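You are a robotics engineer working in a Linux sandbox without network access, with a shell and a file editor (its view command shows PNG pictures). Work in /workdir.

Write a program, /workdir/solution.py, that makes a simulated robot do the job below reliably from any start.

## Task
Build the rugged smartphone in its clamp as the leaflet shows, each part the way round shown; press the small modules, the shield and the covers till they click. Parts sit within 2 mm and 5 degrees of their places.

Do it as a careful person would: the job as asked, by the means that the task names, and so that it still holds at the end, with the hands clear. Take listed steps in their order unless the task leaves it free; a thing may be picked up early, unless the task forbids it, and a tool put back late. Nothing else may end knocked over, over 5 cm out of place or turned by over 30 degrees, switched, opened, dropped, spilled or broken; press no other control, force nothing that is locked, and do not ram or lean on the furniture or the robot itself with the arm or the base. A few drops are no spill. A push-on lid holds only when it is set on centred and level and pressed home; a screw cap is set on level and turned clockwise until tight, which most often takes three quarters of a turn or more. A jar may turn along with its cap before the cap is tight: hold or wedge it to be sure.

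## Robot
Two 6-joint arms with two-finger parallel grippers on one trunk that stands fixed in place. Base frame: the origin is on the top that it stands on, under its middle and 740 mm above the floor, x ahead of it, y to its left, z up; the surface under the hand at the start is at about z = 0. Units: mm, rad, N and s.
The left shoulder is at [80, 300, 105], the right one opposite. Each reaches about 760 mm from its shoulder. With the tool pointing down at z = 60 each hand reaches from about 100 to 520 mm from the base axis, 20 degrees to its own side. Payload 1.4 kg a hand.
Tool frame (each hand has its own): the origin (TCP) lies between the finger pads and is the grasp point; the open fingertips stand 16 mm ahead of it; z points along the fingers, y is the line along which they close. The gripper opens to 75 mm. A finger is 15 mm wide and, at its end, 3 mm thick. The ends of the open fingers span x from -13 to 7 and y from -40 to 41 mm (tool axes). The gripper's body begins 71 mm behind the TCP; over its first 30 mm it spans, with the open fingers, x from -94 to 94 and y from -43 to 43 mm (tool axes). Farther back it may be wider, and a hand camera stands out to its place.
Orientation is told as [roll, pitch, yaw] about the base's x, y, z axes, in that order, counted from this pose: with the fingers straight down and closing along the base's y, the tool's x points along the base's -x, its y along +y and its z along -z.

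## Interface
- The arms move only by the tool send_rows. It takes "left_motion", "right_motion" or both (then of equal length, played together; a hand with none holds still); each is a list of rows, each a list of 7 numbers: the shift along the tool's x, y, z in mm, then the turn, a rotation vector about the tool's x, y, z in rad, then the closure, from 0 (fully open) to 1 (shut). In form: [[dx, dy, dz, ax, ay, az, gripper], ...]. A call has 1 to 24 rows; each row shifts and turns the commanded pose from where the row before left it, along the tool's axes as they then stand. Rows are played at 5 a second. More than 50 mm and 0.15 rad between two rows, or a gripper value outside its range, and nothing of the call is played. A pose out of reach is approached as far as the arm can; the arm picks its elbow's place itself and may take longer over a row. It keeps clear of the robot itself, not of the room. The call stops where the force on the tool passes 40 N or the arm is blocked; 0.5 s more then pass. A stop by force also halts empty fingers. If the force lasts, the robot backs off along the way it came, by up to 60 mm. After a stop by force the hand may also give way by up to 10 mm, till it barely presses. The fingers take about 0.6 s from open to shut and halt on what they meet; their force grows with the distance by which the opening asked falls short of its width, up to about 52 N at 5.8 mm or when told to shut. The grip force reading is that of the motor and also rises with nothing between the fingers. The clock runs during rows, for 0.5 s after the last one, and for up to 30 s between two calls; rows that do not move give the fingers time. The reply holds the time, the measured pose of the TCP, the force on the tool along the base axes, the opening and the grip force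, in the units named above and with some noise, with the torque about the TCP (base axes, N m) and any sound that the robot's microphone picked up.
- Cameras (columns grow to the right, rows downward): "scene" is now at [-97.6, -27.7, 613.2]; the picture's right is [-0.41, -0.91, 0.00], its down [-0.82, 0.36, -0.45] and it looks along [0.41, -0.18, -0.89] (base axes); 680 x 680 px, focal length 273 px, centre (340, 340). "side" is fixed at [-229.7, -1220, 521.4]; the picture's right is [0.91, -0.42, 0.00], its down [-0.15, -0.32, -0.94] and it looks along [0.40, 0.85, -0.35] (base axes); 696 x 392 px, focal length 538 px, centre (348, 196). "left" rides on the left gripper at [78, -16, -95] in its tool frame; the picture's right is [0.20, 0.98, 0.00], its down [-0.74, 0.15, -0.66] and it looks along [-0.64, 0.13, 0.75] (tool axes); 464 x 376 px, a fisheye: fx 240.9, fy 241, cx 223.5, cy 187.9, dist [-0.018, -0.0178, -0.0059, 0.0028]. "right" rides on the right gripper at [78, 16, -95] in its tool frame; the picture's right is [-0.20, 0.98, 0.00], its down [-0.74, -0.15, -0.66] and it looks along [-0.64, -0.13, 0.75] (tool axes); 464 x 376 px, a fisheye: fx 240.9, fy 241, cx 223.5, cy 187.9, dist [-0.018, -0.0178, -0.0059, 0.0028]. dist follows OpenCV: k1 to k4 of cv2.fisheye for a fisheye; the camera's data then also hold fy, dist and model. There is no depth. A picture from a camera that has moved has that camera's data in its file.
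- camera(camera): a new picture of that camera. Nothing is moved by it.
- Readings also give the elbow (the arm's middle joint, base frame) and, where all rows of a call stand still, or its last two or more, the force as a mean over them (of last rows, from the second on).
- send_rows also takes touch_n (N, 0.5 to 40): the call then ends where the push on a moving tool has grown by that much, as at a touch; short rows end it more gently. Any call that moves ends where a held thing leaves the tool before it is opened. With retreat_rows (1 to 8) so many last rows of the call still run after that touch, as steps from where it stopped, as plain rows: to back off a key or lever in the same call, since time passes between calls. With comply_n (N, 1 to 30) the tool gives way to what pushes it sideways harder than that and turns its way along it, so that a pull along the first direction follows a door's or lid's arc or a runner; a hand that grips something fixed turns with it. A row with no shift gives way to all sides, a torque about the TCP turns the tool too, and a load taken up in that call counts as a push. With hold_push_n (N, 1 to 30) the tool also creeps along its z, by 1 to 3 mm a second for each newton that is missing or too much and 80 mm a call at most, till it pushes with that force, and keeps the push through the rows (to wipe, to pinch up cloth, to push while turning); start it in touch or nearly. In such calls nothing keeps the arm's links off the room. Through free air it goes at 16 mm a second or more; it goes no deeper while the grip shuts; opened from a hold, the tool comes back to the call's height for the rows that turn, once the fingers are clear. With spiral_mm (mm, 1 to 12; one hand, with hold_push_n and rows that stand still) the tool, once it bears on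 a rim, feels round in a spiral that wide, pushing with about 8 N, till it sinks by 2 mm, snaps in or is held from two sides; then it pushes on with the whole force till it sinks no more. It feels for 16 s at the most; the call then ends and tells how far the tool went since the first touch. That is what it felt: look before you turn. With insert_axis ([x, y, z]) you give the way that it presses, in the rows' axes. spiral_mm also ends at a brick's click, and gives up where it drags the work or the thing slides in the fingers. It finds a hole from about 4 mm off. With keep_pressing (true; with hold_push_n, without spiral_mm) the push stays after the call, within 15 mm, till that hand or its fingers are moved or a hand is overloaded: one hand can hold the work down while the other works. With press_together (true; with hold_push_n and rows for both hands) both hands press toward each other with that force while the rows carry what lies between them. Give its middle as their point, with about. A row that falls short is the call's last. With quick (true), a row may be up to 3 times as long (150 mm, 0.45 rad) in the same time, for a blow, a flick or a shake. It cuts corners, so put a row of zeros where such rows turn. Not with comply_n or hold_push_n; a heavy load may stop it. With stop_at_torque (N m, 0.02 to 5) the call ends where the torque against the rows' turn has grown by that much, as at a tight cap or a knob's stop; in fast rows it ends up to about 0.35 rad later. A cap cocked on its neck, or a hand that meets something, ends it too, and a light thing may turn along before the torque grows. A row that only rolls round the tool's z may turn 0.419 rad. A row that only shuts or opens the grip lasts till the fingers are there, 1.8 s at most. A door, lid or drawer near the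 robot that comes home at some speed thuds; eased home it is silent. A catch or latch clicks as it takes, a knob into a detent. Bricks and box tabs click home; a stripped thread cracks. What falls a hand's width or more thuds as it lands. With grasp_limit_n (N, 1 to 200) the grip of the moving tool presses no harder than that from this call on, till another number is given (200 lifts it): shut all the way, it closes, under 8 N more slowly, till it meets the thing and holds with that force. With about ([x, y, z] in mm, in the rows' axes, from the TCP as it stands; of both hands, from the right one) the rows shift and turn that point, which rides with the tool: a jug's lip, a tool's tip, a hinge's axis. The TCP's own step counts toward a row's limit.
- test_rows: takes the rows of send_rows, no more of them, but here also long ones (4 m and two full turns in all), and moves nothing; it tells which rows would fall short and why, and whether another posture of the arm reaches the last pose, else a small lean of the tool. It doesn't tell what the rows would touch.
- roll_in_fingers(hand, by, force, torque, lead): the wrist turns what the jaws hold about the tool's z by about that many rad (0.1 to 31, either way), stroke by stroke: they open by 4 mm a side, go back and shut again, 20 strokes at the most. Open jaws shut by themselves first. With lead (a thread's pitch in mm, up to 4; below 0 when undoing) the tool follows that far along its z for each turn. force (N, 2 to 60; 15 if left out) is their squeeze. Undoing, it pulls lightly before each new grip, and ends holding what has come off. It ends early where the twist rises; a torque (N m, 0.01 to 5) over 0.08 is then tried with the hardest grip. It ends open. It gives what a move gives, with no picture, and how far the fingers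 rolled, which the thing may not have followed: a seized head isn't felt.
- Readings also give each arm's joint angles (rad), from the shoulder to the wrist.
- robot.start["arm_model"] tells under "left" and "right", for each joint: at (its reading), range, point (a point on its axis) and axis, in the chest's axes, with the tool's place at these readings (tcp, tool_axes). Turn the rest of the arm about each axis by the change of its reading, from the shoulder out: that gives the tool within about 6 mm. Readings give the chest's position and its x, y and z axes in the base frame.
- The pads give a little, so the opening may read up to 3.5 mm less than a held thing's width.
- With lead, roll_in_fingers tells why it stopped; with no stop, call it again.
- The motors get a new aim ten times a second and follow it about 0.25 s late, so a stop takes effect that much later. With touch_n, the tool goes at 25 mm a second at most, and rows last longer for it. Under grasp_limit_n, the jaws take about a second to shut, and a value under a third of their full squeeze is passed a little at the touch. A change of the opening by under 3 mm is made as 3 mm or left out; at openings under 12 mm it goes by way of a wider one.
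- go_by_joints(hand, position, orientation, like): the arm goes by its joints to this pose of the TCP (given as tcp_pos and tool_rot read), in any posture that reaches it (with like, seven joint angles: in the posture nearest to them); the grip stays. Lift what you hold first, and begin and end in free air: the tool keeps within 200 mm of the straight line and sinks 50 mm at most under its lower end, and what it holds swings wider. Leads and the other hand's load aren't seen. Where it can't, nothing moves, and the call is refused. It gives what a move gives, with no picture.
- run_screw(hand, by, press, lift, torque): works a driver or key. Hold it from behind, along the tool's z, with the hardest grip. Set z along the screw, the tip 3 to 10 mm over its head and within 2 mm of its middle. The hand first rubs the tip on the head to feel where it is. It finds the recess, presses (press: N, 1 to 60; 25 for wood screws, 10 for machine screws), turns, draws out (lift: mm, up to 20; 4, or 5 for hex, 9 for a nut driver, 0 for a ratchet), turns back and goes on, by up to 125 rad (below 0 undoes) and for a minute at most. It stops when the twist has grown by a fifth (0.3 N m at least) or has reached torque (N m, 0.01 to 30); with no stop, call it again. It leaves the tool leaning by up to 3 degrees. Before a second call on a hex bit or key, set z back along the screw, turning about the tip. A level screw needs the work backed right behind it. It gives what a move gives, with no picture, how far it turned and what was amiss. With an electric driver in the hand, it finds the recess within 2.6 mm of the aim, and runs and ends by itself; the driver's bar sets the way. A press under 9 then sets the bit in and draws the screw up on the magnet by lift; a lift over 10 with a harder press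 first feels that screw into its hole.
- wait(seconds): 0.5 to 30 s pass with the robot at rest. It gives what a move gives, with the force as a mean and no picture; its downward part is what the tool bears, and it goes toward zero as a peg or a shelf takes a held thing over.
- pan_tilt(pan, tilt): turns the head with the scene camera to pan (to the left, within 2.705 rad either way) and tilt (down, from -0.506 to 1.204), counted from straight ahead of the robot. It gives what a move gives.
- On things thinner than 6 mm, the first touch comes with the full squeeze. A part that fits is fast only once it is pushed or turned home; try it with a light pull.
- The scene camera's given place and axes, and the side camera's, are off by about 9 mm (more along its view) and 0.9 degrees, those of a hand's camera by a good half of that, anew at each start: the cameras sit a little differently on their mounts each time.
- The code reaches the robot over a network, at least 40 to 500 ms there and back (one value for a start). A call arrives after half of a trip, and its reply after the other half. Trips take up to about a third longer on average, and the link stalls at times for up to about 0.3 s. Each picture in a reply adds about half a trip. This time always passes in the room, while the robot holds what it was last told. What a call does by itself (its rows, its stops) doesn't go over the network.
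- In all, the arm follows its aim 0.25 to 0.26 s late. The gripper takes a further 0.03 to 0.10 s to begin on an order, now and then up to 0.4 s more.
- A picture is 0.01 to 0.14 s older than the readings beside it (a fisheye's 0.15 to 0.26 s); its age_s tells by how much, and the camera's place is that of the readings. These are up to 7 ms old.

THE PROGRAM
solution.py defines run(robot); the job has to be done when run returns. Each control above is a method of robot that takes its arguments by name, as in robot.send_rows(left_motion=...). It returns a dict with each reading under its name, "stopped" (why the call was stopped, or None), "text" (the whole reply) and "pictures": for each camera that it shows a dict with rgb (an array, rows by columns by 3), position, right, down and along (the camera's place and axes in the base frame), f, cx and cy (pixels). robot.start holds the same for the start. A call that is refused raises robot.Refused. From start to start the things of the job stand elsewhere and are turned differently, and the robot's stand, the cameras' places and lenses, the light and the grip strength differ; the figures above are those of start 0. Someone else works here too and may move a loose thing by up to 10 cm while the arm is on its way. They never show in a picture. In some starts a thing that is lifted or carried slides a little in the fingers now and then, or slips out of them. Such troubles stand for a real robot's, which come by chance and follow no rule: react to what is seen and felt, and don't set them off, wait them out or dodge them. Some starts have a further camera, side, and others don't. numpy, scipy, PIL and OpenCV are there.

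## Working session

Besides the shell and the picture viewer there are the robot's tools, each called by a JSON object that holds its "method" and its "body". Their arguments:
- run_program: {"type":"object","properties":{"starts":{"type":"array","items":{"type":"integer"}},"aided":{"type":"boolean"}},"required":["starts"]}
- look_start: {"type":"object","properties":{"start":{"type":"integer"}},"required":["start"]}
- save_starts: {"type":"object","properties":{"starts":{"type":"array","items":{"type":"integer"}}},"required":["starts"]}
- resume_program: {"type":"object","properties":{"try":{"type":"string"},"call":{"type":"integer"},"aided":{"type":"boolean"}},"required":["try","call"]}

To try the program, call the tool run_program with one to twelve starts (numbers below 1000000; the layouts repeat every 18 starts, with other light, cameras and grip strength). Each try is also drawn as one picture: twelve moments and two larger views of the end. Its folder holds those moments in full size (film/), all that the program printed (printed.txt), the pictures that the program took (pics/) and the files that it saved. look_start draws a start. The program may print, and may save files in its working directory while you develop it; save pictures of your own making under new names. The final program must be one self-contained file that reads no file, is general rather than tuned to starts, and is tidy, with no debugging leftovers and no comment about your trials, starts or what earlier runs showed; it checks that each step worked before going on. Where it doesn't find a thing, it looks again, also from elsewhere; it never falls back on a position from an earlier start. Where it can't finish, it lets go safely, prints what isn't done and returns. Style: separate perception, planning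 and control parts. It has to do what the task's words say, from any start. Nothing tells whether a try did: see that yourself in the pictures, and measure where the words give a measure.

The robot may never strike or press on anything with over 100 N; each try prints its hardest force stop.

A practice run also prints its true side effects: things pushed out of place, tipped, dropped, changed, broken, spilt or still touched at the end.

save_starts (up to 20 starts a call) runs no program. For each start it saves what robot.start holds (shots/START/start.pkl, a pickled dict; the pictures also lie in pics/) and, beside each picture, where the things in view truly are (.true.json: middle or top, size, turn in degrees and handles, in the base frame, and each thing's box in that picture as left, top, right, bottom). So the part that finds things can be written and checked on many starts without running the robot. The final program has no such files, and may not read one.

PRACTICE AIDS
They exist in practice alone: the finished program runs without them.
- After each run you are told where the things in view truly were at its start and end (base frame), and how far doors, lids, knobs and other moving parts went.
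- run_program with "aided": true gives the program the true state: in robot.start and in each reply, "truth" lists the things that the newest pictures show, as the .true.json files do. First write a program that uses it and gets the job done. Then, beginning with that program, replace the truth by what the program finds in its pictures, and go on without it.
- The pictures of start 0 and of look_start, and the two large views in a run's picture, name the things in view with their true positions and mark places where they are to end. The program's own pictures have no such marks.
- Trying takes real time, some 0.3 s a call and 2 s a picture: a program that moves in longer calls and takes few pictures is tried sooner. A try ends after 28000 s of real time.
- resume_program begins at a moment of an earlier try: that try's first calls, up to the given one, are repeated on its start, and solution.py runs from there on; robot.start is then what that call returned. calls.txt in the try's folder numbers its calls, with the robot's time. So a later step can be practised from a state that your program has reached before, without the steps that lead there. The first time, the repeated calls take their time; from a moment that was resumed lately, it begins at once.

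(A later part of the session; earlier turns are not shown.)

```bash
cd /workdir && cat src/g_plan.py
```

```text
# ======================================================================================
# Planning: what is in the way, how to take a part, and how to get there
# ======================================================================================

TIP = np.array([1.5, 0.0, 16.0])
TIP_HALF_WIDTH = 5.0
TRAVEL_HEIGHT = 62.0
PICK_PLAY = 6.0
TILTS = (0.0, -0.12, -0.24, -0.36, -0.48, -0.62, 0.15, 0.3, 0.45)
FINGER_POINTS = np.array([section[corner] + across * (section[corner + 1] - section[corner])
                          for section in [FINGER[i] + share * (FINGER[i + 1] - FINGER[i])
                                          for i, shares in ((0, (0, 0.2, 0.45, 0.7)), (1, (0, 0.3, 0.6, 1))) for share in shares]
                          for corner in (0, 2) for across in (0, 0.5, 1)]
                         + [(x, y, TIP[2]) for x in (-3.5, 1.5, 6.5) for y in (0, 2.6)])
BODY_POINTS = np.array([(-52, 0, -108), (0, 0, -108), (58, 0, -105), (-44, 0, -145)])
BODY_CORNERS = np.array([(x, y, -71) for x in (-94, 20) for y in (-43, 0, 43)])


def tip_of(tool):
    return moved(tool, TIP)


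def tool_at(tip, yaw, tilt=0.0):
    """The tool with its fingertips at a point; a tilt below zero lowers the camera's side."""
    return pose(tip, rotation((0, 0, yaw)) @ rotation((0, tilt, 0)) @ DOWN) @ pose(-TIP)


def parked(hand):
    side = 1 if hand == "left" else -1
    return tool_at((266, side * 441, 120), side * 0.6)


class Hold:
    """One way of holding a part: tool is the tool's pose in the part's frame."""

    def __init__(self, hand, grip, quarter, tilt):
        self.hand, self.tilt, self.side = hand, tilt, (hand, grip[0], quarter)
        _, x, y, self.width, self.height = grip
        self.tool = tool_at((x, y, self.height + TIP_HALF_WIDTH * abs(np.sin(tilt))), quarter * np.pi / 2, tilt)

    def centred(self, in_tool):
        """A part's pose in the tool's frame, once the shutting fingers have squared and centred it."""
        middle = moved(in_tool, tip_of(self.tool))
        turn = np.cross(in_tool[:3, :3] @ self.tool[:3, 1], (0, 1, 0))
        return shifted(screw(turn, middle, 1.0) @ in_tool, (0, -middle[1], 0))


def holds_of(grips):
    return [Hold(hand, grip, quarter, tilt) for hand in HANDS for grip in grips
            for quarter in ((1, 3) if grip[0] == "x" else (0, 2)) for tilt in TILTS]


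class Room:
    """Everything that a hand has to keep clear of while the other is parked, as boxes with margins."""

    def __init__(self, world, hand, without=None):
        self.world, self.hand, self.chain = world, hand, world.chains[hand]
        boxes = [(pose((0, 0, 400)), (22, 22, 400), 12), (pose(), (45, 45, 25), 4)]
        for chain in world.chains.values():
            boxes += [(pose(chain.points[0] * (1, 1, 0)), *box) for box in (((38, 100, 8), 4), ((36, 36, 145), 3))]
        self.robot_boxes = len(boxes)
        if world.leaflet is not None:
            phone, sheet = world.where("phone"), world.leaflet @ pose(axes=rotation((0, LEAFLET_LEAN, 0)))
            boxes += [(sheet @ pose((90, 0, LEAFLET_HEIGHT / 2 - 20)), (90, LEAFLET_WIDTH / 2 + 3, LEAFLET_HEIGHT / 2 + 20), 7),
                      (world.leaflet @ pose((96, 0, 0)), (96, LEAFLET_WIDTH / 2, 5), 4),
                      (phone, (123, 43.5, 7), 2.5), (phone @ pose((114, 0, 0)), (10, 9, 23), 2)]
            boxes += [(phone @ pose((side * 89, 0, 0)), (7, 27, 18), 0.5) for side in (1, -1)]
            boxes += [(phone @ pose((side * 80.75, 0, 0)), (1.5, 39, 22), 0) for side in (1, -1)]
            boxes += [(phone @ pose((0, side * 37.55, 0)), (82, 1.5, 22), 0) for side in (1, -1)]
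        for name in world.things():
            if name in PARTS and name != without and world.holder[name] not in HANDS:
                place = world.where(name)
                boxes += [(place @ pose((points.min(0) + points.max(0)) / 2), np.ptp(points, axis=0) / 2, 0 if world.holder[name] else 2)
                          for points, _, _ in SOLIDS[name] if np.ptp(points[:, 2]) > 0.5]
        for arm, chain in world.chains.items():
            if arm != hand:
                tool, joints, _ = chain.forward(chain.solve(parked(arm)))
                boxes += [(pose(centre), (42, 42, 42), 15)
                          for centre in np.vstack([self._arm_points(joints, 1), moved(tool, BODY_POINTS), tool[:3, 3]])]
        self.frames = np.array([inverse(box[0])[:3] for box in boxes])
        self.halves, self.margins = np.array([box[1] for box in boxes]), np.array([box[2] for box in boxes])

    @staticmethod
    def _arm_points(joints, first):
        return np.array([joints[i] + share * (joints[i + 1] - joints[i]) for i in range(first, 3) for share in (0.33, 0.67, 1)]
                        + [joints[4]])

    def distance(self, points, radii=0.0, squeeze=0.0):
        """How far balls are from the nearest box, beyond its margin. squeeze shrinks the robot's own body."""
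        outside = np.abs(self.frames[:, :, :3] @ points.T + self.frames[:, :, 3:]) - self.halves[:, :, None]
        distance = np.linalg.norm(np.maximum(outside, 0), axis=1) + np.minimum(outside.max(1), 0)
        distance[:self.robot_boxes] += squeeze
        return (distance - self.margins[:, None] - radii).min(0)

    def around_fingers(self, tool, gap, squeeze=0.0):
        finger = FINGER_POINTS + (0, gap / 2, 0)
        return self.distance(moved(tool, np.vstack([finger, finger * (1, -1, 1)])), 0, squeeze).min()

    def wedged(self, tool, gap):
        """Whether both fingers stand so close to other things that they may push them apart when they open."""
        finger = FINGER_POINTS + (0, gap / 2 + 6, 0)
        return all(self.distance(moved(tool, finger * (1, side, 1))).min() < 0 for side in (1, -1))

    def around_arm(self, tool, margin=0.04, squeeze=0.0):
        """The room around the gripper's body and the arm; below zero also if the pose is out of reach."""
        angles = self.world.angles_for(self.hand, tool)
        if self.chain.margin(angles) < margin:
            return -50.0
        joints = self.chain.forward(angles)[1]
        balls = np.vstack([moved(tool, BODY_POINTS), self._arm_points(joints, 2)[1:]])
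        upper_arm = joints[1] + np.linspace(0, 0.6, 4)[:, None] * (joints[2] - joints[1])
        own = np.linalg.norm(balls[:4, None] - upper_arm, axis=2).min() - 80 + squeeze
        return min(self.distance(balls, 42, squeeze).min(), self.distance(moved(tool, BODY_CORNERS), 5, squeeze).min(),
                   own, balls[:, 2].min() - 50)

    def eased(self, tool, margin=0.06):
        """The pose, leaning about the fingertips as far as the wrist needs."""
        for _ in range(8):
            angles = self.world.angles_for(self.hand, tool)
            excess = 0.15 if angles is None else angles[3] - self.chain.limits[3, 1] + margin
            if excess <= 0:
                break
            tip = tip_of(tool)
            tool = screw(unit(np.cross(tip - self.chain.points[0], UP)), tip, min(excess + 0.005, 0.3)) @ tool
        return tool

    def _leg(self, start, end):
        """Poses along a straight line between two poses, kept off the arm's own foot."""
        foot = self.chain.points[0] * (1, 1, 0)
        tips, facing = [tip_of(start) - foot, tip_of(end) - foot], []
        for tip, tool in zip(tips, (start, end)):
            local = rotation((0, 0, -np.arctan2(tip[1], tip[0]))) @ tool[:3, :3] @ DOWN
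            yaw = np.arctan2(local[1, 0] - local[0, 1], local[0, 0] + local[1, 1])
            facing.append(np.r_[yaw, rotation_vector(local @ rotation((0, 0, -yaw)))])
        radii = [np.hypot(*tip[:2]) for tip in tips]
        count = int(max(np.linalg.norm(tips[1] - tips[0]) / 35, np.abs(facing[1] - facing[0]).max() / 0.14)) + 1
        poses = []
        for share in np.arange(1, count + 1) / count:
            tip, turn = tips[0] + share * (tips[1] - tips[0]), facing[0] + share * (facing[1] - facing[0])
            least = min(radii[0] + 900 * share, radii[1] + 900 * (1 - share), 240, max(radii))
            tip[:2] *= max(1, least / np.hypot(*tip[:2]))
            axes = rotation((0, 0, np.arctan2(tip[1], tip[0]))) @ rotation(turn[1:]) @ rotation((0, 0, turn[0])) @ DOWN
            poses.append(self.eased(pose(tip + foot, axes) @ pose(-TIP), 0.06 if share < 1 else 0.02))
        return poses

    def route(self, start, end, gap):
        """Poses from one pose to another: up, across by the way with the most room, and down."""
        high = [self.eased(shifted(tool, UP * max(TRAVEL_HEIGHT - tip_of(tool)[2], 0))) for tool in (start, end)]
        foot, best = self.chain.points[0] * (1, 1, 0), None
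        stops = [None] + [tool_at(foot + (radius * np.cos(heading), radius * np.sin(heading), TRAVEL_HEIGHT + 15), heading)
                          for radius in (270, 210, 330) for heading in (0, -0.5, 0.5, -0.9, 0.9)]
        for stop in stops:
            poses = self._leg(*high) if stop is None else self._leg(high[0], stop) + self._leg(stop, high[1])
            room = min(min(self.around_arm(tool, 0.0), self.around_fingers(tool, gap)) for tool in poses)
            if best is None or room > best[0] + 1:
                best = room, poses
            if room > 0:
                break
        rise = [self.eased(shifted(start, UP * lift), 0.02) for lift in (12, 25) if lift < tip_of(high[0])[2] - tip_of(start)[2]]
        return rise + high[:1] + best[1] + [end]

    def cost(self, tool, gap, slack=0.0):
        """How awkward it is to work at a pose; infinite if it can't be done.

        With slack, tight places count too, above all by the robot's body, which the robot itself keeps clear of."""
        if any(hand == self.hand and np.all(np.less(apart(tool, other), (8, 0.1))) for hand, other in self.world.barred):
            return np.inf
        squeeze, raised = 20 * slack, shifted(tool, UP * (TRAVEL_HEIGHT - tip_of(tool)[2]))
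        arm = self.around_arm(tool, 0.07 - 0.015 * slack, squeeze)
        fingers = self.around_fingers(tool, gap, squeeze / 3) if arm > -2 * slack else -np.inf
        if fingers < -slack or self.around_arm(self.eased(raised), squeeze=squeeze) < -2 * slack:
            return np.inf
        angles, tilt = self.world.angles_for(self.hand, tool), np.arccos(min(-tool[2, 2], 1.0))
        return (3 * tilt ** 2 + 0.3 * tilt + 2 * max(0.15 - self.chain.margin(angles), 0) + 0.25 * max(2.5 - fingers, 0)
                + 0.02 * max(10 + squeeze - arm, 0) + 2.5 * max(1.1 - self.chain.bend(angles), 0) ** 2)


class Move:
    """A hold, and where the part goes with it: a place in the phone's frame, or a spot on the table."""

    def __init__(self, part, hold, place=None, spot=None):
        self.part, self.hold, self.place, self.spot = part, hold, place, spot


class Planner:
    """Chooses holds, spots on the table and points of view."""

    def __init__(self, world):
        self.world, self.setbacks, self.views = world, collections.Counter(), []
        self.cells = grid(330, 840, 30, 0).reshape(-1, 3) + (330, 0, 0)
        reach = np.min([np.hypot(*(self.cells - chain.points[0])[:, :2].T) for chain in world.chains.values()], 0)
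        self.cells = self.cells[(reach > 70) & (reach < 600)]

    def _rooms(self, part):
        return {hand: Room(self.world, hand, part.name) for hand in HANDS}

    def _takings(self, part, rooms, holds):
        """The costs of the holds with which a part can be taken from where it lies."""
        lying, play = levelled(self.world.where(part.name)), 2 if self.world.holder[part.name] else PICK_PLAY
        for slack in (0.0, 1.5):
            costs = {hold: rooms[hold.hand].cost(lying @ hold.tool, hold.width + play, slack) for hold in holds}
            costs = {hold: cost + 0.4 * self.setbacks[part.name, hold.side] for hold, cost in costs.items() if cost < np.inf}
            if costs:
                break
        return costs

    def _seatings(self, part, rooms, holds):
        """For each hold with which a part can go into the phone, the cost and the place. A leaning hand skids when it presses."""
        phone, found = self.world.where("phone"), {}
        for slack in (0.0, 1.0):
            for hold, place in itertools.product(holds, part.places):
                room, tool = rooms[hold.hand], phone @ place @ hold.tool
                cost = 1.5 * room.cost(tool, hold.width, slack) + 6 * max(abs(hold.tilt) - 0.25, 0)
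                if cost < np.inf and part.module and room.wedged(tool, hold.width):
                    cost += 1.5
                if cost < found.get(hold, (np.inf,))[0]:
                    found[hold] = cost, place
            if found:
                break
        return {hold: (cost + 0.4 * self.setbacks[part.name, hold.side], place) for hold, (cost, place) in found.items()}

    @staticmethod
    def _best_few(costs):
        best = {}
        for hold in sorted(costs, key=costs.get):
            best.setdefault(hold.side, hold)
        return {hold: costs[hold] for hold in list(best.values())[:4]}

    def _detour(self, part, rooms, takings, seatings):
        """The cost of the best way by a free spot on the table, the hold that takes the part there, and the spot."""
        takings, seatings = self._best_few(takings), self._best_few(seatings)
        spots = grid(170, 480, 30, 0).reshape(-1, 3) + (290, 0, 0)
        spots = spots[rooms["left"].distance(spots + 4 * UP) > part.radius + 14]
        effort = sum(np.linalg.norm(spots - self.world.where(name)[:3, 3], axis=1) for name in (part.name, "phone")) / 1500
        for hand in {next(iter(holds)).hand for holds in (takings, seatings) if holds}:
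            effort += np.maximum(np.abs(np.hypot(*(spots - self.world.chains[hand].points[0])[:, :2].T) - 290) - 50, 0) / 200
        best = np.inf, None, None
        for rank, index in enumerate(np.argsort(effort)[:60]):
            for yaw in np.arange(12) * np.pi / 6:
                spot = flat_pose(*spots[index, :2], yaw)
                there, hold = min(((cost + rooms[hold.hand].cost(spot @ hold.tool, hold.width + 2 * PICK_PLAY), hold)
                                   for hold, cost in takings.items()), key=lambda item: item[0])
                if there < best[0]:
                    there += min((cost + rooms[each.hand].cost(spot @ each.tool, each.width + 2 * PICK_PLAY)
                                  for each, cost in seatings.items()), default=0)
                    best = min(best, (there, hold, spot), key=lambda item: item[0])
            if best[0] < min(takings.values()) + min(seatings.values(), default=0) + 0.2 + 0.05 * rank:
                break
        return best

    def next_move(self, part):
        """The next move toward a part's place; None if there is none."""
        rooms, holds = self._rooms(part), holds_of(part.grips)
        takings, seatings = self._takings(part, rooms, holds), self._seatings(part, rooms, holds)
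        if not takings:
            return self._clearing(part)
        direct = {hold: takings[hold] + seatings[hold][0] for hold in takings if hold in seatings}
        hold, seating_costs = min(direct, key=direct.get, default=None), {hold: cost for hold, (cost, _) in seatings.items()}
        toll = 0.7 * (1 + self.setbacks[part.name, "detour"])
        if seatings and direct.get(hold, np.inf) > min(takings.values()) + min(seating_costs.values()) + toll:
            cost, carrying, spot = self._detour(part, rooms, takings, seating_costs)
            NOTE("detour", cost, direct.get(hold))
            if cost + toll < direct.get(hold, np.inf):
                return Move(part, carrying, spot=spot)
        NOTE("direct", direct.get(hold))
        return hold and Move(part, hold, place=seatings[hold][1])

    def _clearing(self, part):
        """A move that takes a neighbour out of the way of a part."""
        world = self.world
        gaps = {other: apart(world.where(other.name), world.where(part.name))[0] - other.radius - part.radius
                for other in PARTS.values() if other is not part and other.name in world.things() and other.name not in world.seated}
        for other in sorted(gaps, key=gaps.get):
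            rooms = self._rooms(other)
            takings = self._takings(other, rooms, holds_of(other.grips)) if gaps[other] < 25 else None
            _, hold, spot = self._detour(other, rooms, takings, {}) if takings else (0, None, None)
            if hold:
                return Move(other, hold, spot=spot)
        return None

    def spot_for(self, part, hold):
        """A free spot for a part that is in the hand; None if there is none."""
        rooms = self._rooms(part)
        seatings = {each: cost for each, (cost, _) in self._seatings(part, rooms, holds_of(part.grips)).items()}
        return self._detour(part, rooms, {hold: 0.0}, seatings)[2]

    def pressing(self, part, working):
        """The hold with which shut fingertips press on a part's top; None if there is none."""
        _, x, y, _, _ = part.grips[0]
        rooms, lying = self._rooms(part), levelled(self.world.where(part.name))
        holds = holds_of([(axis, x, y, 0, part.size[2]) for axis in "xy"])
        for hold in holds:  # Leaning fingertips bear on their lower edge, which would tip the part if it were off its middle.
            hold.tool = hold.tool @ pose((0.8 * TIP_HALF_WIDTH * np.sign(hold.tilt), 0, 0))
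        costs = {hold: rooms[hold.hand].cost(lying @ hold.tool, 0, 0.5) + 0.5 * (hold.hand != working)
                 + 0.1 * apart(lying @ hold.tool, self.world.where(hold.hand))[1] + 0.3 * self.setbacks[part.name, "press", hold.side]
                 for hold in holds}
        hold = min(costs, key=costs.get)
        return hold if costs[hold] < np.inf else None

    def views_of(self, name, hand):
        """Poses from which a hand's camera sees a thing from several sides."""
        point, foot = self.world.where(name)[:3, 3] * (1, 1, 0), self.world.chains[hand].points[0] * (1, 1, 0)
        for turn, ahead, height, tilt in ((0, 20, 105, 0), (0.9, 6, 75, 0), (-0.9, 6, 75, 0), (0, 0, 60, -0.3)):
            yaw = np.arctan2(*(point - foot)[1::-1]) + turn
            span = point + ahead * np.array([np.cos(yaw), np.sin(yaw), 0]) - foot
            yield tool_at(foot + unit(span) * min(np.linalg.norm(span), 480) + height * UP, yaw, tilt)

    def prepare_views(self, lenses, scenery):
        """Work out which cells of the table the cameras show from the poses that the hands can take."""
        for hand in HANDS:
            room, mount, lens = Room(self.world, hand), self.world.values[hand, "mount"], lenses[hand]
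            foot, fingers = room.chain.points[0] * (1, 1, 0), (Shape(finger_solids(0)), inverse(mount))
            for radius, heading, turn in itertools.product((190, 280, 370, 440), np.arange(-100, 101, 25) * DEG, (0, -1.1, 1.1, -1.9, 1.9)):
                tool = room.eased(tool_at(foot + (radius * np.cos(heading), radius * np.sin(heading), 110), heading + turn))
                if min(room.around_arm(tool), room.around_fingers(tool, 0)) > 8:
                    camera = inverse(tool @ mount)
                    cells = moved(camera, self.cells)
                    shown = lens.inside(lens.project(cells), 30) & (np.linalg.norm(cells, axis=1) < 350)
                    shown &= ~hidden([fingers] + [(shape, camera @ place) for shape, place in scenery], cells)
                    self.views.append((hand, tool, shown))

    def search_views(self, centre, spread, working):
        """Hands and poses that show the table around a point; each place comes up again from elsewhere."""
        interest, views = np.exp(-np.hypot(*(self.cells - centre)[:, :2].T) / spread) + 0.002, list(self.views)
        while views:
            tips = {hand: tip_of(self.world.where(hand)) for hand in HANDS}
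            worth = [interest[shown].sum() * (1 if hand == working else 0.5) / (600 + np.linalg.norm(tip_of(tool) - tips[hand]))
                     for hand, tool, shown in views]
            working, tool, shown = views.pop(int(np.argmax(worth)))
            interest[shown] *= 0.08
            yield working, tool
```

```bash
cd /workdir && cat src/b_shapes.py; cat dev/seq.sh dev/lg.sh dev/mk.sh dev/all.sh dev/hooks.py; ls tries 2>/dev/null | tail -20; ls
```

```text
# ======================================================================================
# What the things look like. Each thing's frame has its origin in the middle of its foot;
# x runs along the phone toward its speaker end and y away from the robot, as in the leaflet.
# ======================================================================================

TABLE = np.array([112.0, 148.0, 178.0])
FLOOR = 18.0
LEAFLET_WIDTH, LEAFLET_HEIGHT, LEAFLET_LEAN = 420.0, 297.0, 26.8 * DEG


def solid(outline, top, colour, bottom=0.0, trust=1.0):
    return prism(outline, bottom, top), colour, trust


def label(outline, height, colour, trust=1.0):
    return solid(outline, height, colour, height - 0.1, trust)


def marked(outline, top, colour, *marks, bottom=0.0):
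    """A solid with marks, each an outline and a colour, printed one over the other on its top."""
    return [solid(outline, top, colour, bottom)] + [
        label(mark, top + 0.01 * (layer + 1), paint) for layer, (mark, paint) in enumerate(marks)]


def lens(diameter, x, y):
    return (circle(diameter, x, y), (170, 170, 172)), (circle(diameter - 3.0, x, y), (42, 45, 62))


def stripes(count, pitch, outline, colour):
    return [(outline + np.multiply(pitch, index - (count - 1) / 2), colour) for index in range(count)]


def ring(outer, inner, top, colour, bottom=0.0, trust=1.0):
    return [solid([outer[i - 1], outer[i], inner[i], inner[i - 1]], top, colour, bottom, trust) for i in range(len(outer))]


def cover_outline(width, depth, radius, side):
    """A cover for one end of the phone: the two corners on that side are round."""
    rounded, sharp = rectangle(width, depth, radius=radius), rectangle(width, depth)
    return np.vstack([rounded[rounded[:, 0] * side > 0], sharp[sharp[:, 0] * side < 0]])


SOLIDS = {
    "large black camera": [
        solid(square(15.8), 7.5, (52, 52, 52), 1.1),
        *marked(circle(13.8), 9.1, (50, 50, 50), (circle(7.8), (52, 54, 72)), bottom=5)],
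    "small teal camera": [
        solid(square(9.9), 7.6, (30, 125, 120), 1.0),
        *marked(circle(7.8), 8.9, (45, 45, 48), (circle(6.0), (52, 54, 72)), bottom=5)],
    "white earpiece": marked(rectangle(12.0, 9.0), 7.2, (205, 205, 200), (rectangle(7.8, 3.8), (45, 45, 45)), bottom=0.7),
    "gold camera": [
        solid(square(13.0), 7.6, (180, 145, 70), 1.4),
        *marked(circle(10.8), 9.0, (45, 45, 48), (circle(8.1), (52, 54, 72)), bottom=5)],
    "green main board": [
        solid([(12.0, 22.1), (3.0, 31.2), (-12.1, 31.1), (-12.1, -31.5), (12.0, -31.4)], 1.5, (45, 105, 65), 0.1),
        *marked(rectangle(16.7, 30.9, 0, -7.3), 7.1, (170, 172, 175), (rectangle(13.7, 27.7, 0, -7.0), (45, 105, 65)),
                (rectangle(12.3, 13.3, 0, -1.2), (52, 52, 52)), (rectangle(10.6, 8.2, 0, -15.0), (52, 52, 52)), bottom=1.3),
        solid(rectangle(10.1, 12.3, -4.0, 20.0), 2.8, (52, 52, 52), 2),
        solid(rectangle(16.0, 2.9, 0, -27.5), 3.2, (205, 205, 200), 2)],
    "copper shield": [solid(rectangle(20.2, 34.5), 5.8, (160, 95, 55), -0.3)],
    "red headphone jack": marked(rectangle(14.9, 7.9), 7.1, (185, 55, 42), *stripes(3, (4.0, 0), rectangle(1.8, 6.0), (175, 130, 60)), bottom=0.8),
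    "blue charging module": [
        solid(rectangle(13.1, 22.3), 1.3, (35, 52, 105)),
        solid(rectangle(12.5, 14.6), 6.5, (45, 95, 185))],
    "loudspeaker": marked(rectangle(35.7, 23.7), 8.3, (72, 72, 74), (rectangle(20.4, 15.5), (185, 185, 188)),
                          (rectangle(16.0, 11.0), (48, 48, 48)), bottom=0.9),
    "silver buzzer": marked(rectangle(19.4, 9.5), 6.6, (170, 172, 178), (rectangle(10.0, 7.1), (135, 75, 165)), bottom=0.6),
    "yellow card reader": marked(square(16.0), 6.9, (205, 178, 55), (square(12.1), (165, 168, 175)), bottom=1.0),
    "silver battery": marked(rectangle(54.2, 64.7), 8.8, (185, 185, 187), (rectangle(54.4, 7.4, 0, 28.3), (45, 95, 185)), bottom=0.0),
    "black camera cover": [
        solid(cover_outline(56.1, 78.5, 7.4, -1), 8.2, (48, 48, 50), 1.4),
        *marked(rectangle(21.8, 55.7, -14.2, 6.5, 5.1), 14.2, (72, 73, 78),
                *lens(15.5, -14.1, 23.2), *lens(12.5, -14.1, 3.6), *lens(9.4, -14.1, -12.5))],
    "grey speaker cover": [
        solid(cover_outline(49.6, 78.3, 7.6, 1), 8.2, (92, 95, 103), 0.9),
        *marked(rectangle(24.2, 54.7, -1.0, 3.1, 4.3), 13.6, (80, 83, 90),
                *stripes(5, (0, 3.4), rectangle(15.9, 1.4, -1.0, 17.7), (45, 46, 48)))],
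    "orange battery door": [
        solid(rectangle(58.0, 78.3), 8.3, (205, 100, 42), 0.9),
        solid(rectangle(17.8, 44.2, 0, 0, 4.0), 13.1, (58, 58, 58))],
}


class Part:
    """place is the middle of its foot in the phone's frame. turns counts the ways round that look the same.

    Each grip is (axis that the fingers close along, x, y, width, height of the fingertips over the foot).
    depth is how far the part sinks between what surrounds its place; squeeze is the grip's force.
    base is the part that it sits on, and between are the parts that it goes between.
    leeway is how far aside and how far too high it may look while it lies in its place, before it has clicked.
    tries is how often it is offered to its place with one grip: long parts swing in the fingers when they miss."""

    def __init__(self, name, place, turns, grips, kind="module", depth=2.0, squeeze=35, base=None, between=()):
        self.name, self.turns, self.grips, self.depth, self.squeeze = name, turns, grips, depth, squeeze
        self.clicks, self.module, self.cover, self.lid = kind != "loose", kind == "module", kind == "cover", kind in ("cover", "door")
        self.hollow, self.base, self.between = self.lid or kind == "shield", base, between
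        self.leeway = {"module": (1.5, 2.2), "shield": (2.7, 2.6), "loose": (1.4, 1.3)}.get(kind, (2.2, 4.0))
        self.tries = {"cover": 6, "door": 2}.get(kind, 3)
        self.places = [pose(place) @ flat_pose(0, 0, turn * 2 * np.pi / turns) for turn in range(turns)]
        self.corners = np.concatenate([points for points, _, _ in SOLIDS[name]])
        self.size = np.r_[np.ptp(self.corners[:, :2], axis=0), self.corners[:, 2].max()]
        self.radius = np.hypot(*self.size[:2]) / 2

    def span(self, hold):
        """The part's whole width between the fingers."""
        return self.size["xy".index(hold.side[1])]

    def error(self, in_phone):
        """A pose in the phone's frame, as seen from the part's place."""
        return min((inverse(place) @ in_phone for place in self.places), key=lambda each: abs(yaw_of(each)))

    def misfit(self, in_phone):
        """How far the part is from its place: its corners sideways, its middle upward, and its lean."""
        error, foot = self.error(in_phone), prism(rectangle(*self.size[:2]), 0, 0)
        return np.abs(moved(error, foot) - foot)[:, :2].max(), error[2, 3], np.arccos(min(error[2, 2], 1.0))

    def jut(self, in_phone):
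        """How far a corner of a cover juts out into the room that the door needs."""
        error = self.error(in_phone)
        return self.size[1] / 2 * abs(yaw_of(error)) - np.sign(in_phone[0, 3]) * error[0, 3]


def across(width, depth, height=3.2):
    return [("x", 0, 0, width, height), ("y", 0, 0, depth, height)]


# In the order of the leaflet's steps.
PARTS = {part.name: part for part in (
    Part("large black camera", (-68, 23, FLOOR), 4, across(16, 16)),
    Part("small teal camera", (-68, -12.5, FLOOR), 4, across(10, 10)),
    Part("white earpiece", (-68, -27.5, FLOOR), 2, across(12, 9)),
    Part("gold camera", (-68, 3.5, FLOOR), 4, across(13, 13)),
    Part("green main board", (-43, 0, FLOOR), 1, [("x", 0, -4, 17, 3.8), ("y", 0, -7, 31, 4.2)], "loose"),
    Part("copper shield", (-43, -7, FLOOR + 3), 2, across(21, 35, 2.2), "shield", depth=4.2, squeeze=50, base="green main board"),
    Part("red headphone jack", (69, -27, FLOOR), 2, across(15, 8)),
    Part("blue charging module", (70, -7, FLOOR), 2, across(12, 15)),
    Part("loudspeaker", (56, 20, FLOOR), 2, across(36, 24, 3.7)),
    Part("silver buzzer", (47, -26, FLOOR), 2, across(20, 10)),
    Part("yellow card reader", (46, -5, FLOOR), 4, across(16, 16)),
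    Part("silver battery", (3, 0, FLOOR), 1, across(54, 64, 4.5), "loose", squeeze=22),
    Part("black camera cover", (-54.15, 0, 21), 1, [("x", -14, 0, 22, 9.8), ("y", -14, 6.5, 56, 9.8)], "cover", squeeze=50),
    Part("grey speaker cover", (57.25, 0, 21), 1, [("x", -1, 0, 24, 9.8), ("y", 0, 3, 55, 9.8)], "cover", squeeze=50),
    Part("orange battery door", (3, 0, 21), 2, [("x", 0, 0, 18, 9.6), ("y", 0, 0, 44, 9.6)], "door", depth=7.5, squeeze=50,
         between=("black camera cover", "grey speaker cover")))}


def phone_solids():
    """The empty phone in its clamp; the frame's origin is on the table under the phone's middle."""
    inner = rectangle(158.5, 72.1, radius=5)
    solids = [solid(rectangle(245.4, 86.9), 6.7, (150, 150, 152), trust=0.15),
              *[solid(rectangle(14, 53.8, side * 89.2), 17.9, (42, 88, 158), 6.7) for side in (1, -1)],
              solid(rectangle(5, 16, 107), 22, (150, 150, 152), 6.7, trust=0),
              solid(rectangle(8, 12, 118), 23, (40, 40, 40), 11, trust=0),
              solid(inner, FLOOR, (100, 102, 107), 14, trust=0),
              *ring(rectangle(164.5, 78.1, radius=8), inner, 22, (45, 46, 48), 14, trust=0.4),
              label(rectangle(17.8, 41.9, -43, -3, 1.5), FLOOR + 0.1, (152, 92, 50)),
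              label(rectangle(49.7, 59.9, 3.05, 0, 1.5), FLOOR + 0.1, (57, 59, 65))]
    for part in PARTS.values():
        x, y, _ = part.places[0][:3, 3]
        if part.module:
            solids += [label(rectangle(6.6, 3.8, x, y), FLOOR + 0.14, (45, 45, 45)),
                       label(rectangle(3.8, 1.7, x, y), FLOOR + 0.24, (190, 165, 90))]
    return solids


# Three cross sections of a finger in the tool's frame, from its tip back; y counts from the pad outward.
FINGER = np.array([[(6.5, -0.1, 13.5), (-3.5, -0.3, 12.7), (6.7, 2.6, 13.8), (-3.5, 2.4, 12.7)],
                   [(9.9, 0.3, -2.2), (-14.5, -0.1, 2.1), (7.5, 6.3, -9.8), (-9.8, 5.9, 2.0)],
                   [(18.8, 3.3, -61.3), (-52.7, 2.4, -41.5), (6.4, 25.9, -57.3), (-41.7, 27.0, -45.5)]])


def finger_solids(gap):
    return [((FINGER[i:i + 2].reshape(-1, 3) + (0, gap / 2, 0)) * (1, side, 1), (52, 54, 56), 1.0)
            for side in (1, -1) for i in (0, 1)]
#!/bin/bash
for r in /workdir/runs/$1_*; do echo "== $r"; grep -E "^(PART|INJECT|secure|press |MOVE|SETBACK)|HEARD" $r/log.txt | sed -E 's/.*HEARD (.*[a-z]) *$/<\1>/; s/^PART /@/; s/^INJECT .* (soft|hard) ([0-9])$/\1\2/; s/^MOVE.*/M/; s/^press \([a-z]+ . .\)/p/; s/^secure ([a-z]+).*/S(\1)/; s/^SETBACK.*(grip|go in|where it|slipped).*/!\1/' | tr '\n' ' ' | tr '@' '\n'; echo; done
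#!/bin/bash
# lg.sh run partname-prefix [from-pattern]
awk -v p="PART $2" 'index($0,p)==1{f=1;print;next} /^PART /{f=0} f' runs/$1/log.txt | awk -v q="${3:-PART}" '$0~q{g=1} g' | sed -E "s/\[?'stops so far[^']*'\]?//; s/ +/ /g; s/\[ /[/g; s/ \]/]/g" | cut -c1-${W:-170}
#!/bin/bash
cd /workdir; for f in src/[a-y]_*.py; do cat $f; echo; echo; done | cat - dev/hooks.py "$@" > solution.py; python -m py_compile solution.py
#!/bin/bash
python /workdir/dev/st.py $1; python /workdir/dev/ev.py $1 | grep -v " 1 $"; for r in /workdir/runs/$1*; do echo -n "${r##*start} $(grep HEARD $r/log.txt | grep -o 'snap' | wc -l)-$(grep HEARD $r/log.txt | grep -o 'pop' | wc -l) | "; done; echo


import pickle, time, traceback
np.set_printoptions(precision=2,suppress=True,linewidth=200)
CAP=3000; LOGF=open('log.txt','w'); REC=[]; VIEWS=[]; JOB=[]
def _f(a):
    if isinstance(a,(float,np.floating)): return '%.2f'%a
    if isinstance(a,(list,tuple)): return '('+' '.join(_f(x) for x in a)+')'
    return re.sub(r'\s+',' ',str(a)).replace('[ ','[').replace(' ]',']')
def LOG(*a): print(*[x if isinstance(x,str) else _f(x) for x in a],file=LOGF,flush=True)
def TRUE(name):
    t=JOB[0].robot.truth.get(name) if JOB else None
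    return '' if not t else 'TRUE %s yaw %s tilt %s z %s'%(t['centre'][:2],t['yaw'],t['tilt'],t.get('foot_top_z'))
def NOTE(*a):
    if a[0]=='look': a=a+('#%d'%(len(REC)-1),)
    if a[0] in('misfit','found','lost'): a=a+(TRUE(a[1]),)
    LOG(*a)
def TRACE(name,fit,good): LOG('    fit %-20s sup %.2f n %d sur %.1f %s'%(name,fit.support,fit.count,fit.surprise,'' if good else 'REJECTED'))
def CALL(hand,rows,options):
    r=hand.reply; h=hand.name
    LOG('  %s t%.1f n%d'%(h[0],r['t'],len(rows)),np.sum(rows,0)[:3],*[k for k in options if k in('spiral_mm','touch_n')],'tip',tip_of(hand.tool()),'F',r[h+'_contact_force'],'gap',r[h+'_finger_gap'],'STOP '+r['stopped'].split('): ')[-1][:60] if r['stopped'] else '','HEARD %s'%r['heard'] if r.get('heard') else '','REACH' if 'out of reach' in r['text'] else '')
class Rec:
    Refused=None
    def __init__(s,robot): s.r=robot; s.start=robot.start; s.Refused=robot.Refused; s.truth={}; s.note(robot.start); REC.append(('start',{},robot.start))
    def note(s,r):
        for t in r.get('truth') or []: s.truth[t['name']]=t
    def __getattr__(s,n):
        def f(**k):
            if len(REC)>CAP: raise RuntimeError('call cap')
            r=getattr(s.r,n)(**k); s.note(r); REC.append((n,k,r))
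            if n!='send_rows' and r.get('heard'): LOG('HEARD',n,r['heard'])
            return r
        return f
_init,_look,_run=Job.__init__,Sight.look,run
def init(s,r): JOB.append(s); _init(s,r)
def look(s,h,focus=None,anew=False):
    i=len(REC); r=_look(s,h,focus,anew); w=s.world
    VIEWS.append((i,h,str(focus),dict(w.gaps),{n:w.expect(s.picture,n) for n in w.things()+[h]},{n:w.where(n) for n in w.things()+[h]})); return r
Job.__init__,Sight.look=init,look
def run(robot):
    t=time.process_time()
    try: _run(Rec(robot))
    except Exception: LOG(traceback.format_exc()); print(traceback.format_exc()[-700:])
    finally:
        pickle.dump((REC,VIEWS),open('rec.pkl','wb')); print('calls',len(REC),'pics',len(VIEWS),'cpu %.0f'%(time.process_time()-t))
__pycache__
dev
pics
runs
shots
solution.py
src
start0
```

```bash
cd /workdir && ls runs | tail -30; for r in runs/053* runs/054*; do echo == $r; ls $r; cat $r/printed.txt | tail -20; done; cat dev/exp_rel.py
```

```text
038_start1017
039_start1017
040_start1017
041_start1017
042_start1017
043_start1017
044_start1017
045_start1017
046_start1017
047_start1017
048_start1017
049_start1003
049_start1017
049_start29
049_start56
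050_start1017
050_start29
050_start56
051_start2016
051_start2017
051_start2018
051_start2019
051_start2020
051_start2021
051_start2022
051_start2023
051_start2024
052_start2019
053_start2019
054_start2021
== runs/053_start2019
calls.txt
film
film.png
printed.txt
solution.py
[365.8, 85.9, 36.8] [1.1, -0.3, 1.8] gap 34.4 grip 0.1 [([375.0, 93.0, 22.0], 0, [18.0, 26.0])]
t: 452.6
left_tcp_pos: [365.8, 85.9, 36.8]
left_tool_rot: [0.014, 0.008, -1.534]
left_contact_force: [1.1, -0.3, 1.8]
left_mean force: [1.11, -1.05, 1.13]
left_torque: [0.01, 0.0, 0.02]
left_finger_gap: 34.4
left_grip_force: 0.1
left_joint angles: [0.705, 0.534, 0.0, 1.499, 1.105, 1.587, -0.829]
lef
[365.5, 86.0, 36.8] [0.1, -1.1, 0.5] gap 31.4 grip 0.2 [([375.0, 93.0, 22.0], 0, [18.0, 25.0])]
[365.5, 86.1, 36.8] [0.2, -1.1, 0.4] gap 31.4 grip 0.2 [([375.0, 93.0, 22.0], 0, [18.0, 25.0])]
[365.5, 86.1, 36.8] [0.4, -0.2, 0.4] gap 31.4 grip 0.5 [([375.0, 93.0, 22.0], 0, [18.0, 25.0])]
[364.6, 87.3, 53.7] [-2.1, 1.8, -1.0] gap 31.4 grip 0.0 [([375.0, 93.0, 22.0], 0, [18.0, 25.0])]
== runs/054_start2021
calls.txt
film
film.png
printed.txt
solution.py
[316.6, 136.9, 36.1] [0.1, -0.1, 0.2] gap 34.4 grip 0.0 [([325.0, 143.0, 22.0], 1, [18.0, 26.0])]
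t: 353.8
left_tcp_pos: [316.6, 136.9, 36.1]
left_tool_rot: [0.001, 0.011, -1.568]
left_contact_force: [0.1, -0.1, 0.2]
left_mean force: [-0.3, -0.27, 0.37]
left_torque: [0.03, 0.02, -0.02]
left_finger_gap: 34.4
left_grip_force: 0.0
left_joint angles: [0.682, 0.281, 0.0, 1.866, 1.002, 1.58, -0.883]
l
[316.1, 136.8, 36.0] [-0.2, -0.9, 0.6] gap 31.4 grip 0.1 [([325.0, 143.0, 22.0], 0, [18.0, 25.0])]
[316.1, 136.8, 36.0] [0.3, -1.0, -1.0] gap 31.4 grip 0.1 [([325.0, 143.0, 22.0], 0, [18.0, 25.0])]
[316.1, 136.8, 36.0] [-0.2, 0.0, 0.8] gap 31.4 grip 0.1 [([325.0, 143.0, 22.0], 0, [18.0, 25.0])]
[316.1, 137.5, 52.0] [-0.2, -0.5, -1.2] gap 31.4 grip 0.0 [([325.0, 143.0, 22.0], 0, [18.0, 25.0])]
import numpy as np
from scipy.spatial.transform import Rotation as R
def run(robot):
    r=robot.wait(seconds=0.5)
    def show(r): print(r['left_tcp_pos'],r['left_contact_force'],'gap',r['left_finger_gap'],'grip',r['left_grip_force'],[(t['centre'],t['tilt'],t.get('foot_top_z')) for t in r.get('truth') or [] if 'board' in t['name']])
    show(r); g=r['left_finger_gap']+1.1+SPARE; c=1-g/75; print('asked',g)
    d=(R.from_euler('xyz',r['left_tool_rot']).as_matrix()@np.diag([-1,1,-1.])).T@[0,0,1.]
    show(robot.send_rows(left_motion=[[0]*6+[c]]))
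    show(robot.send_rows(left_motion=[[*(d*10),0,0,0,c]]*2))
    show(robot.camera(camera='left')|{k:0 for k in ('left_tcp_pos','left_contact_force','left_finger_gap','left_grip_force')})
```

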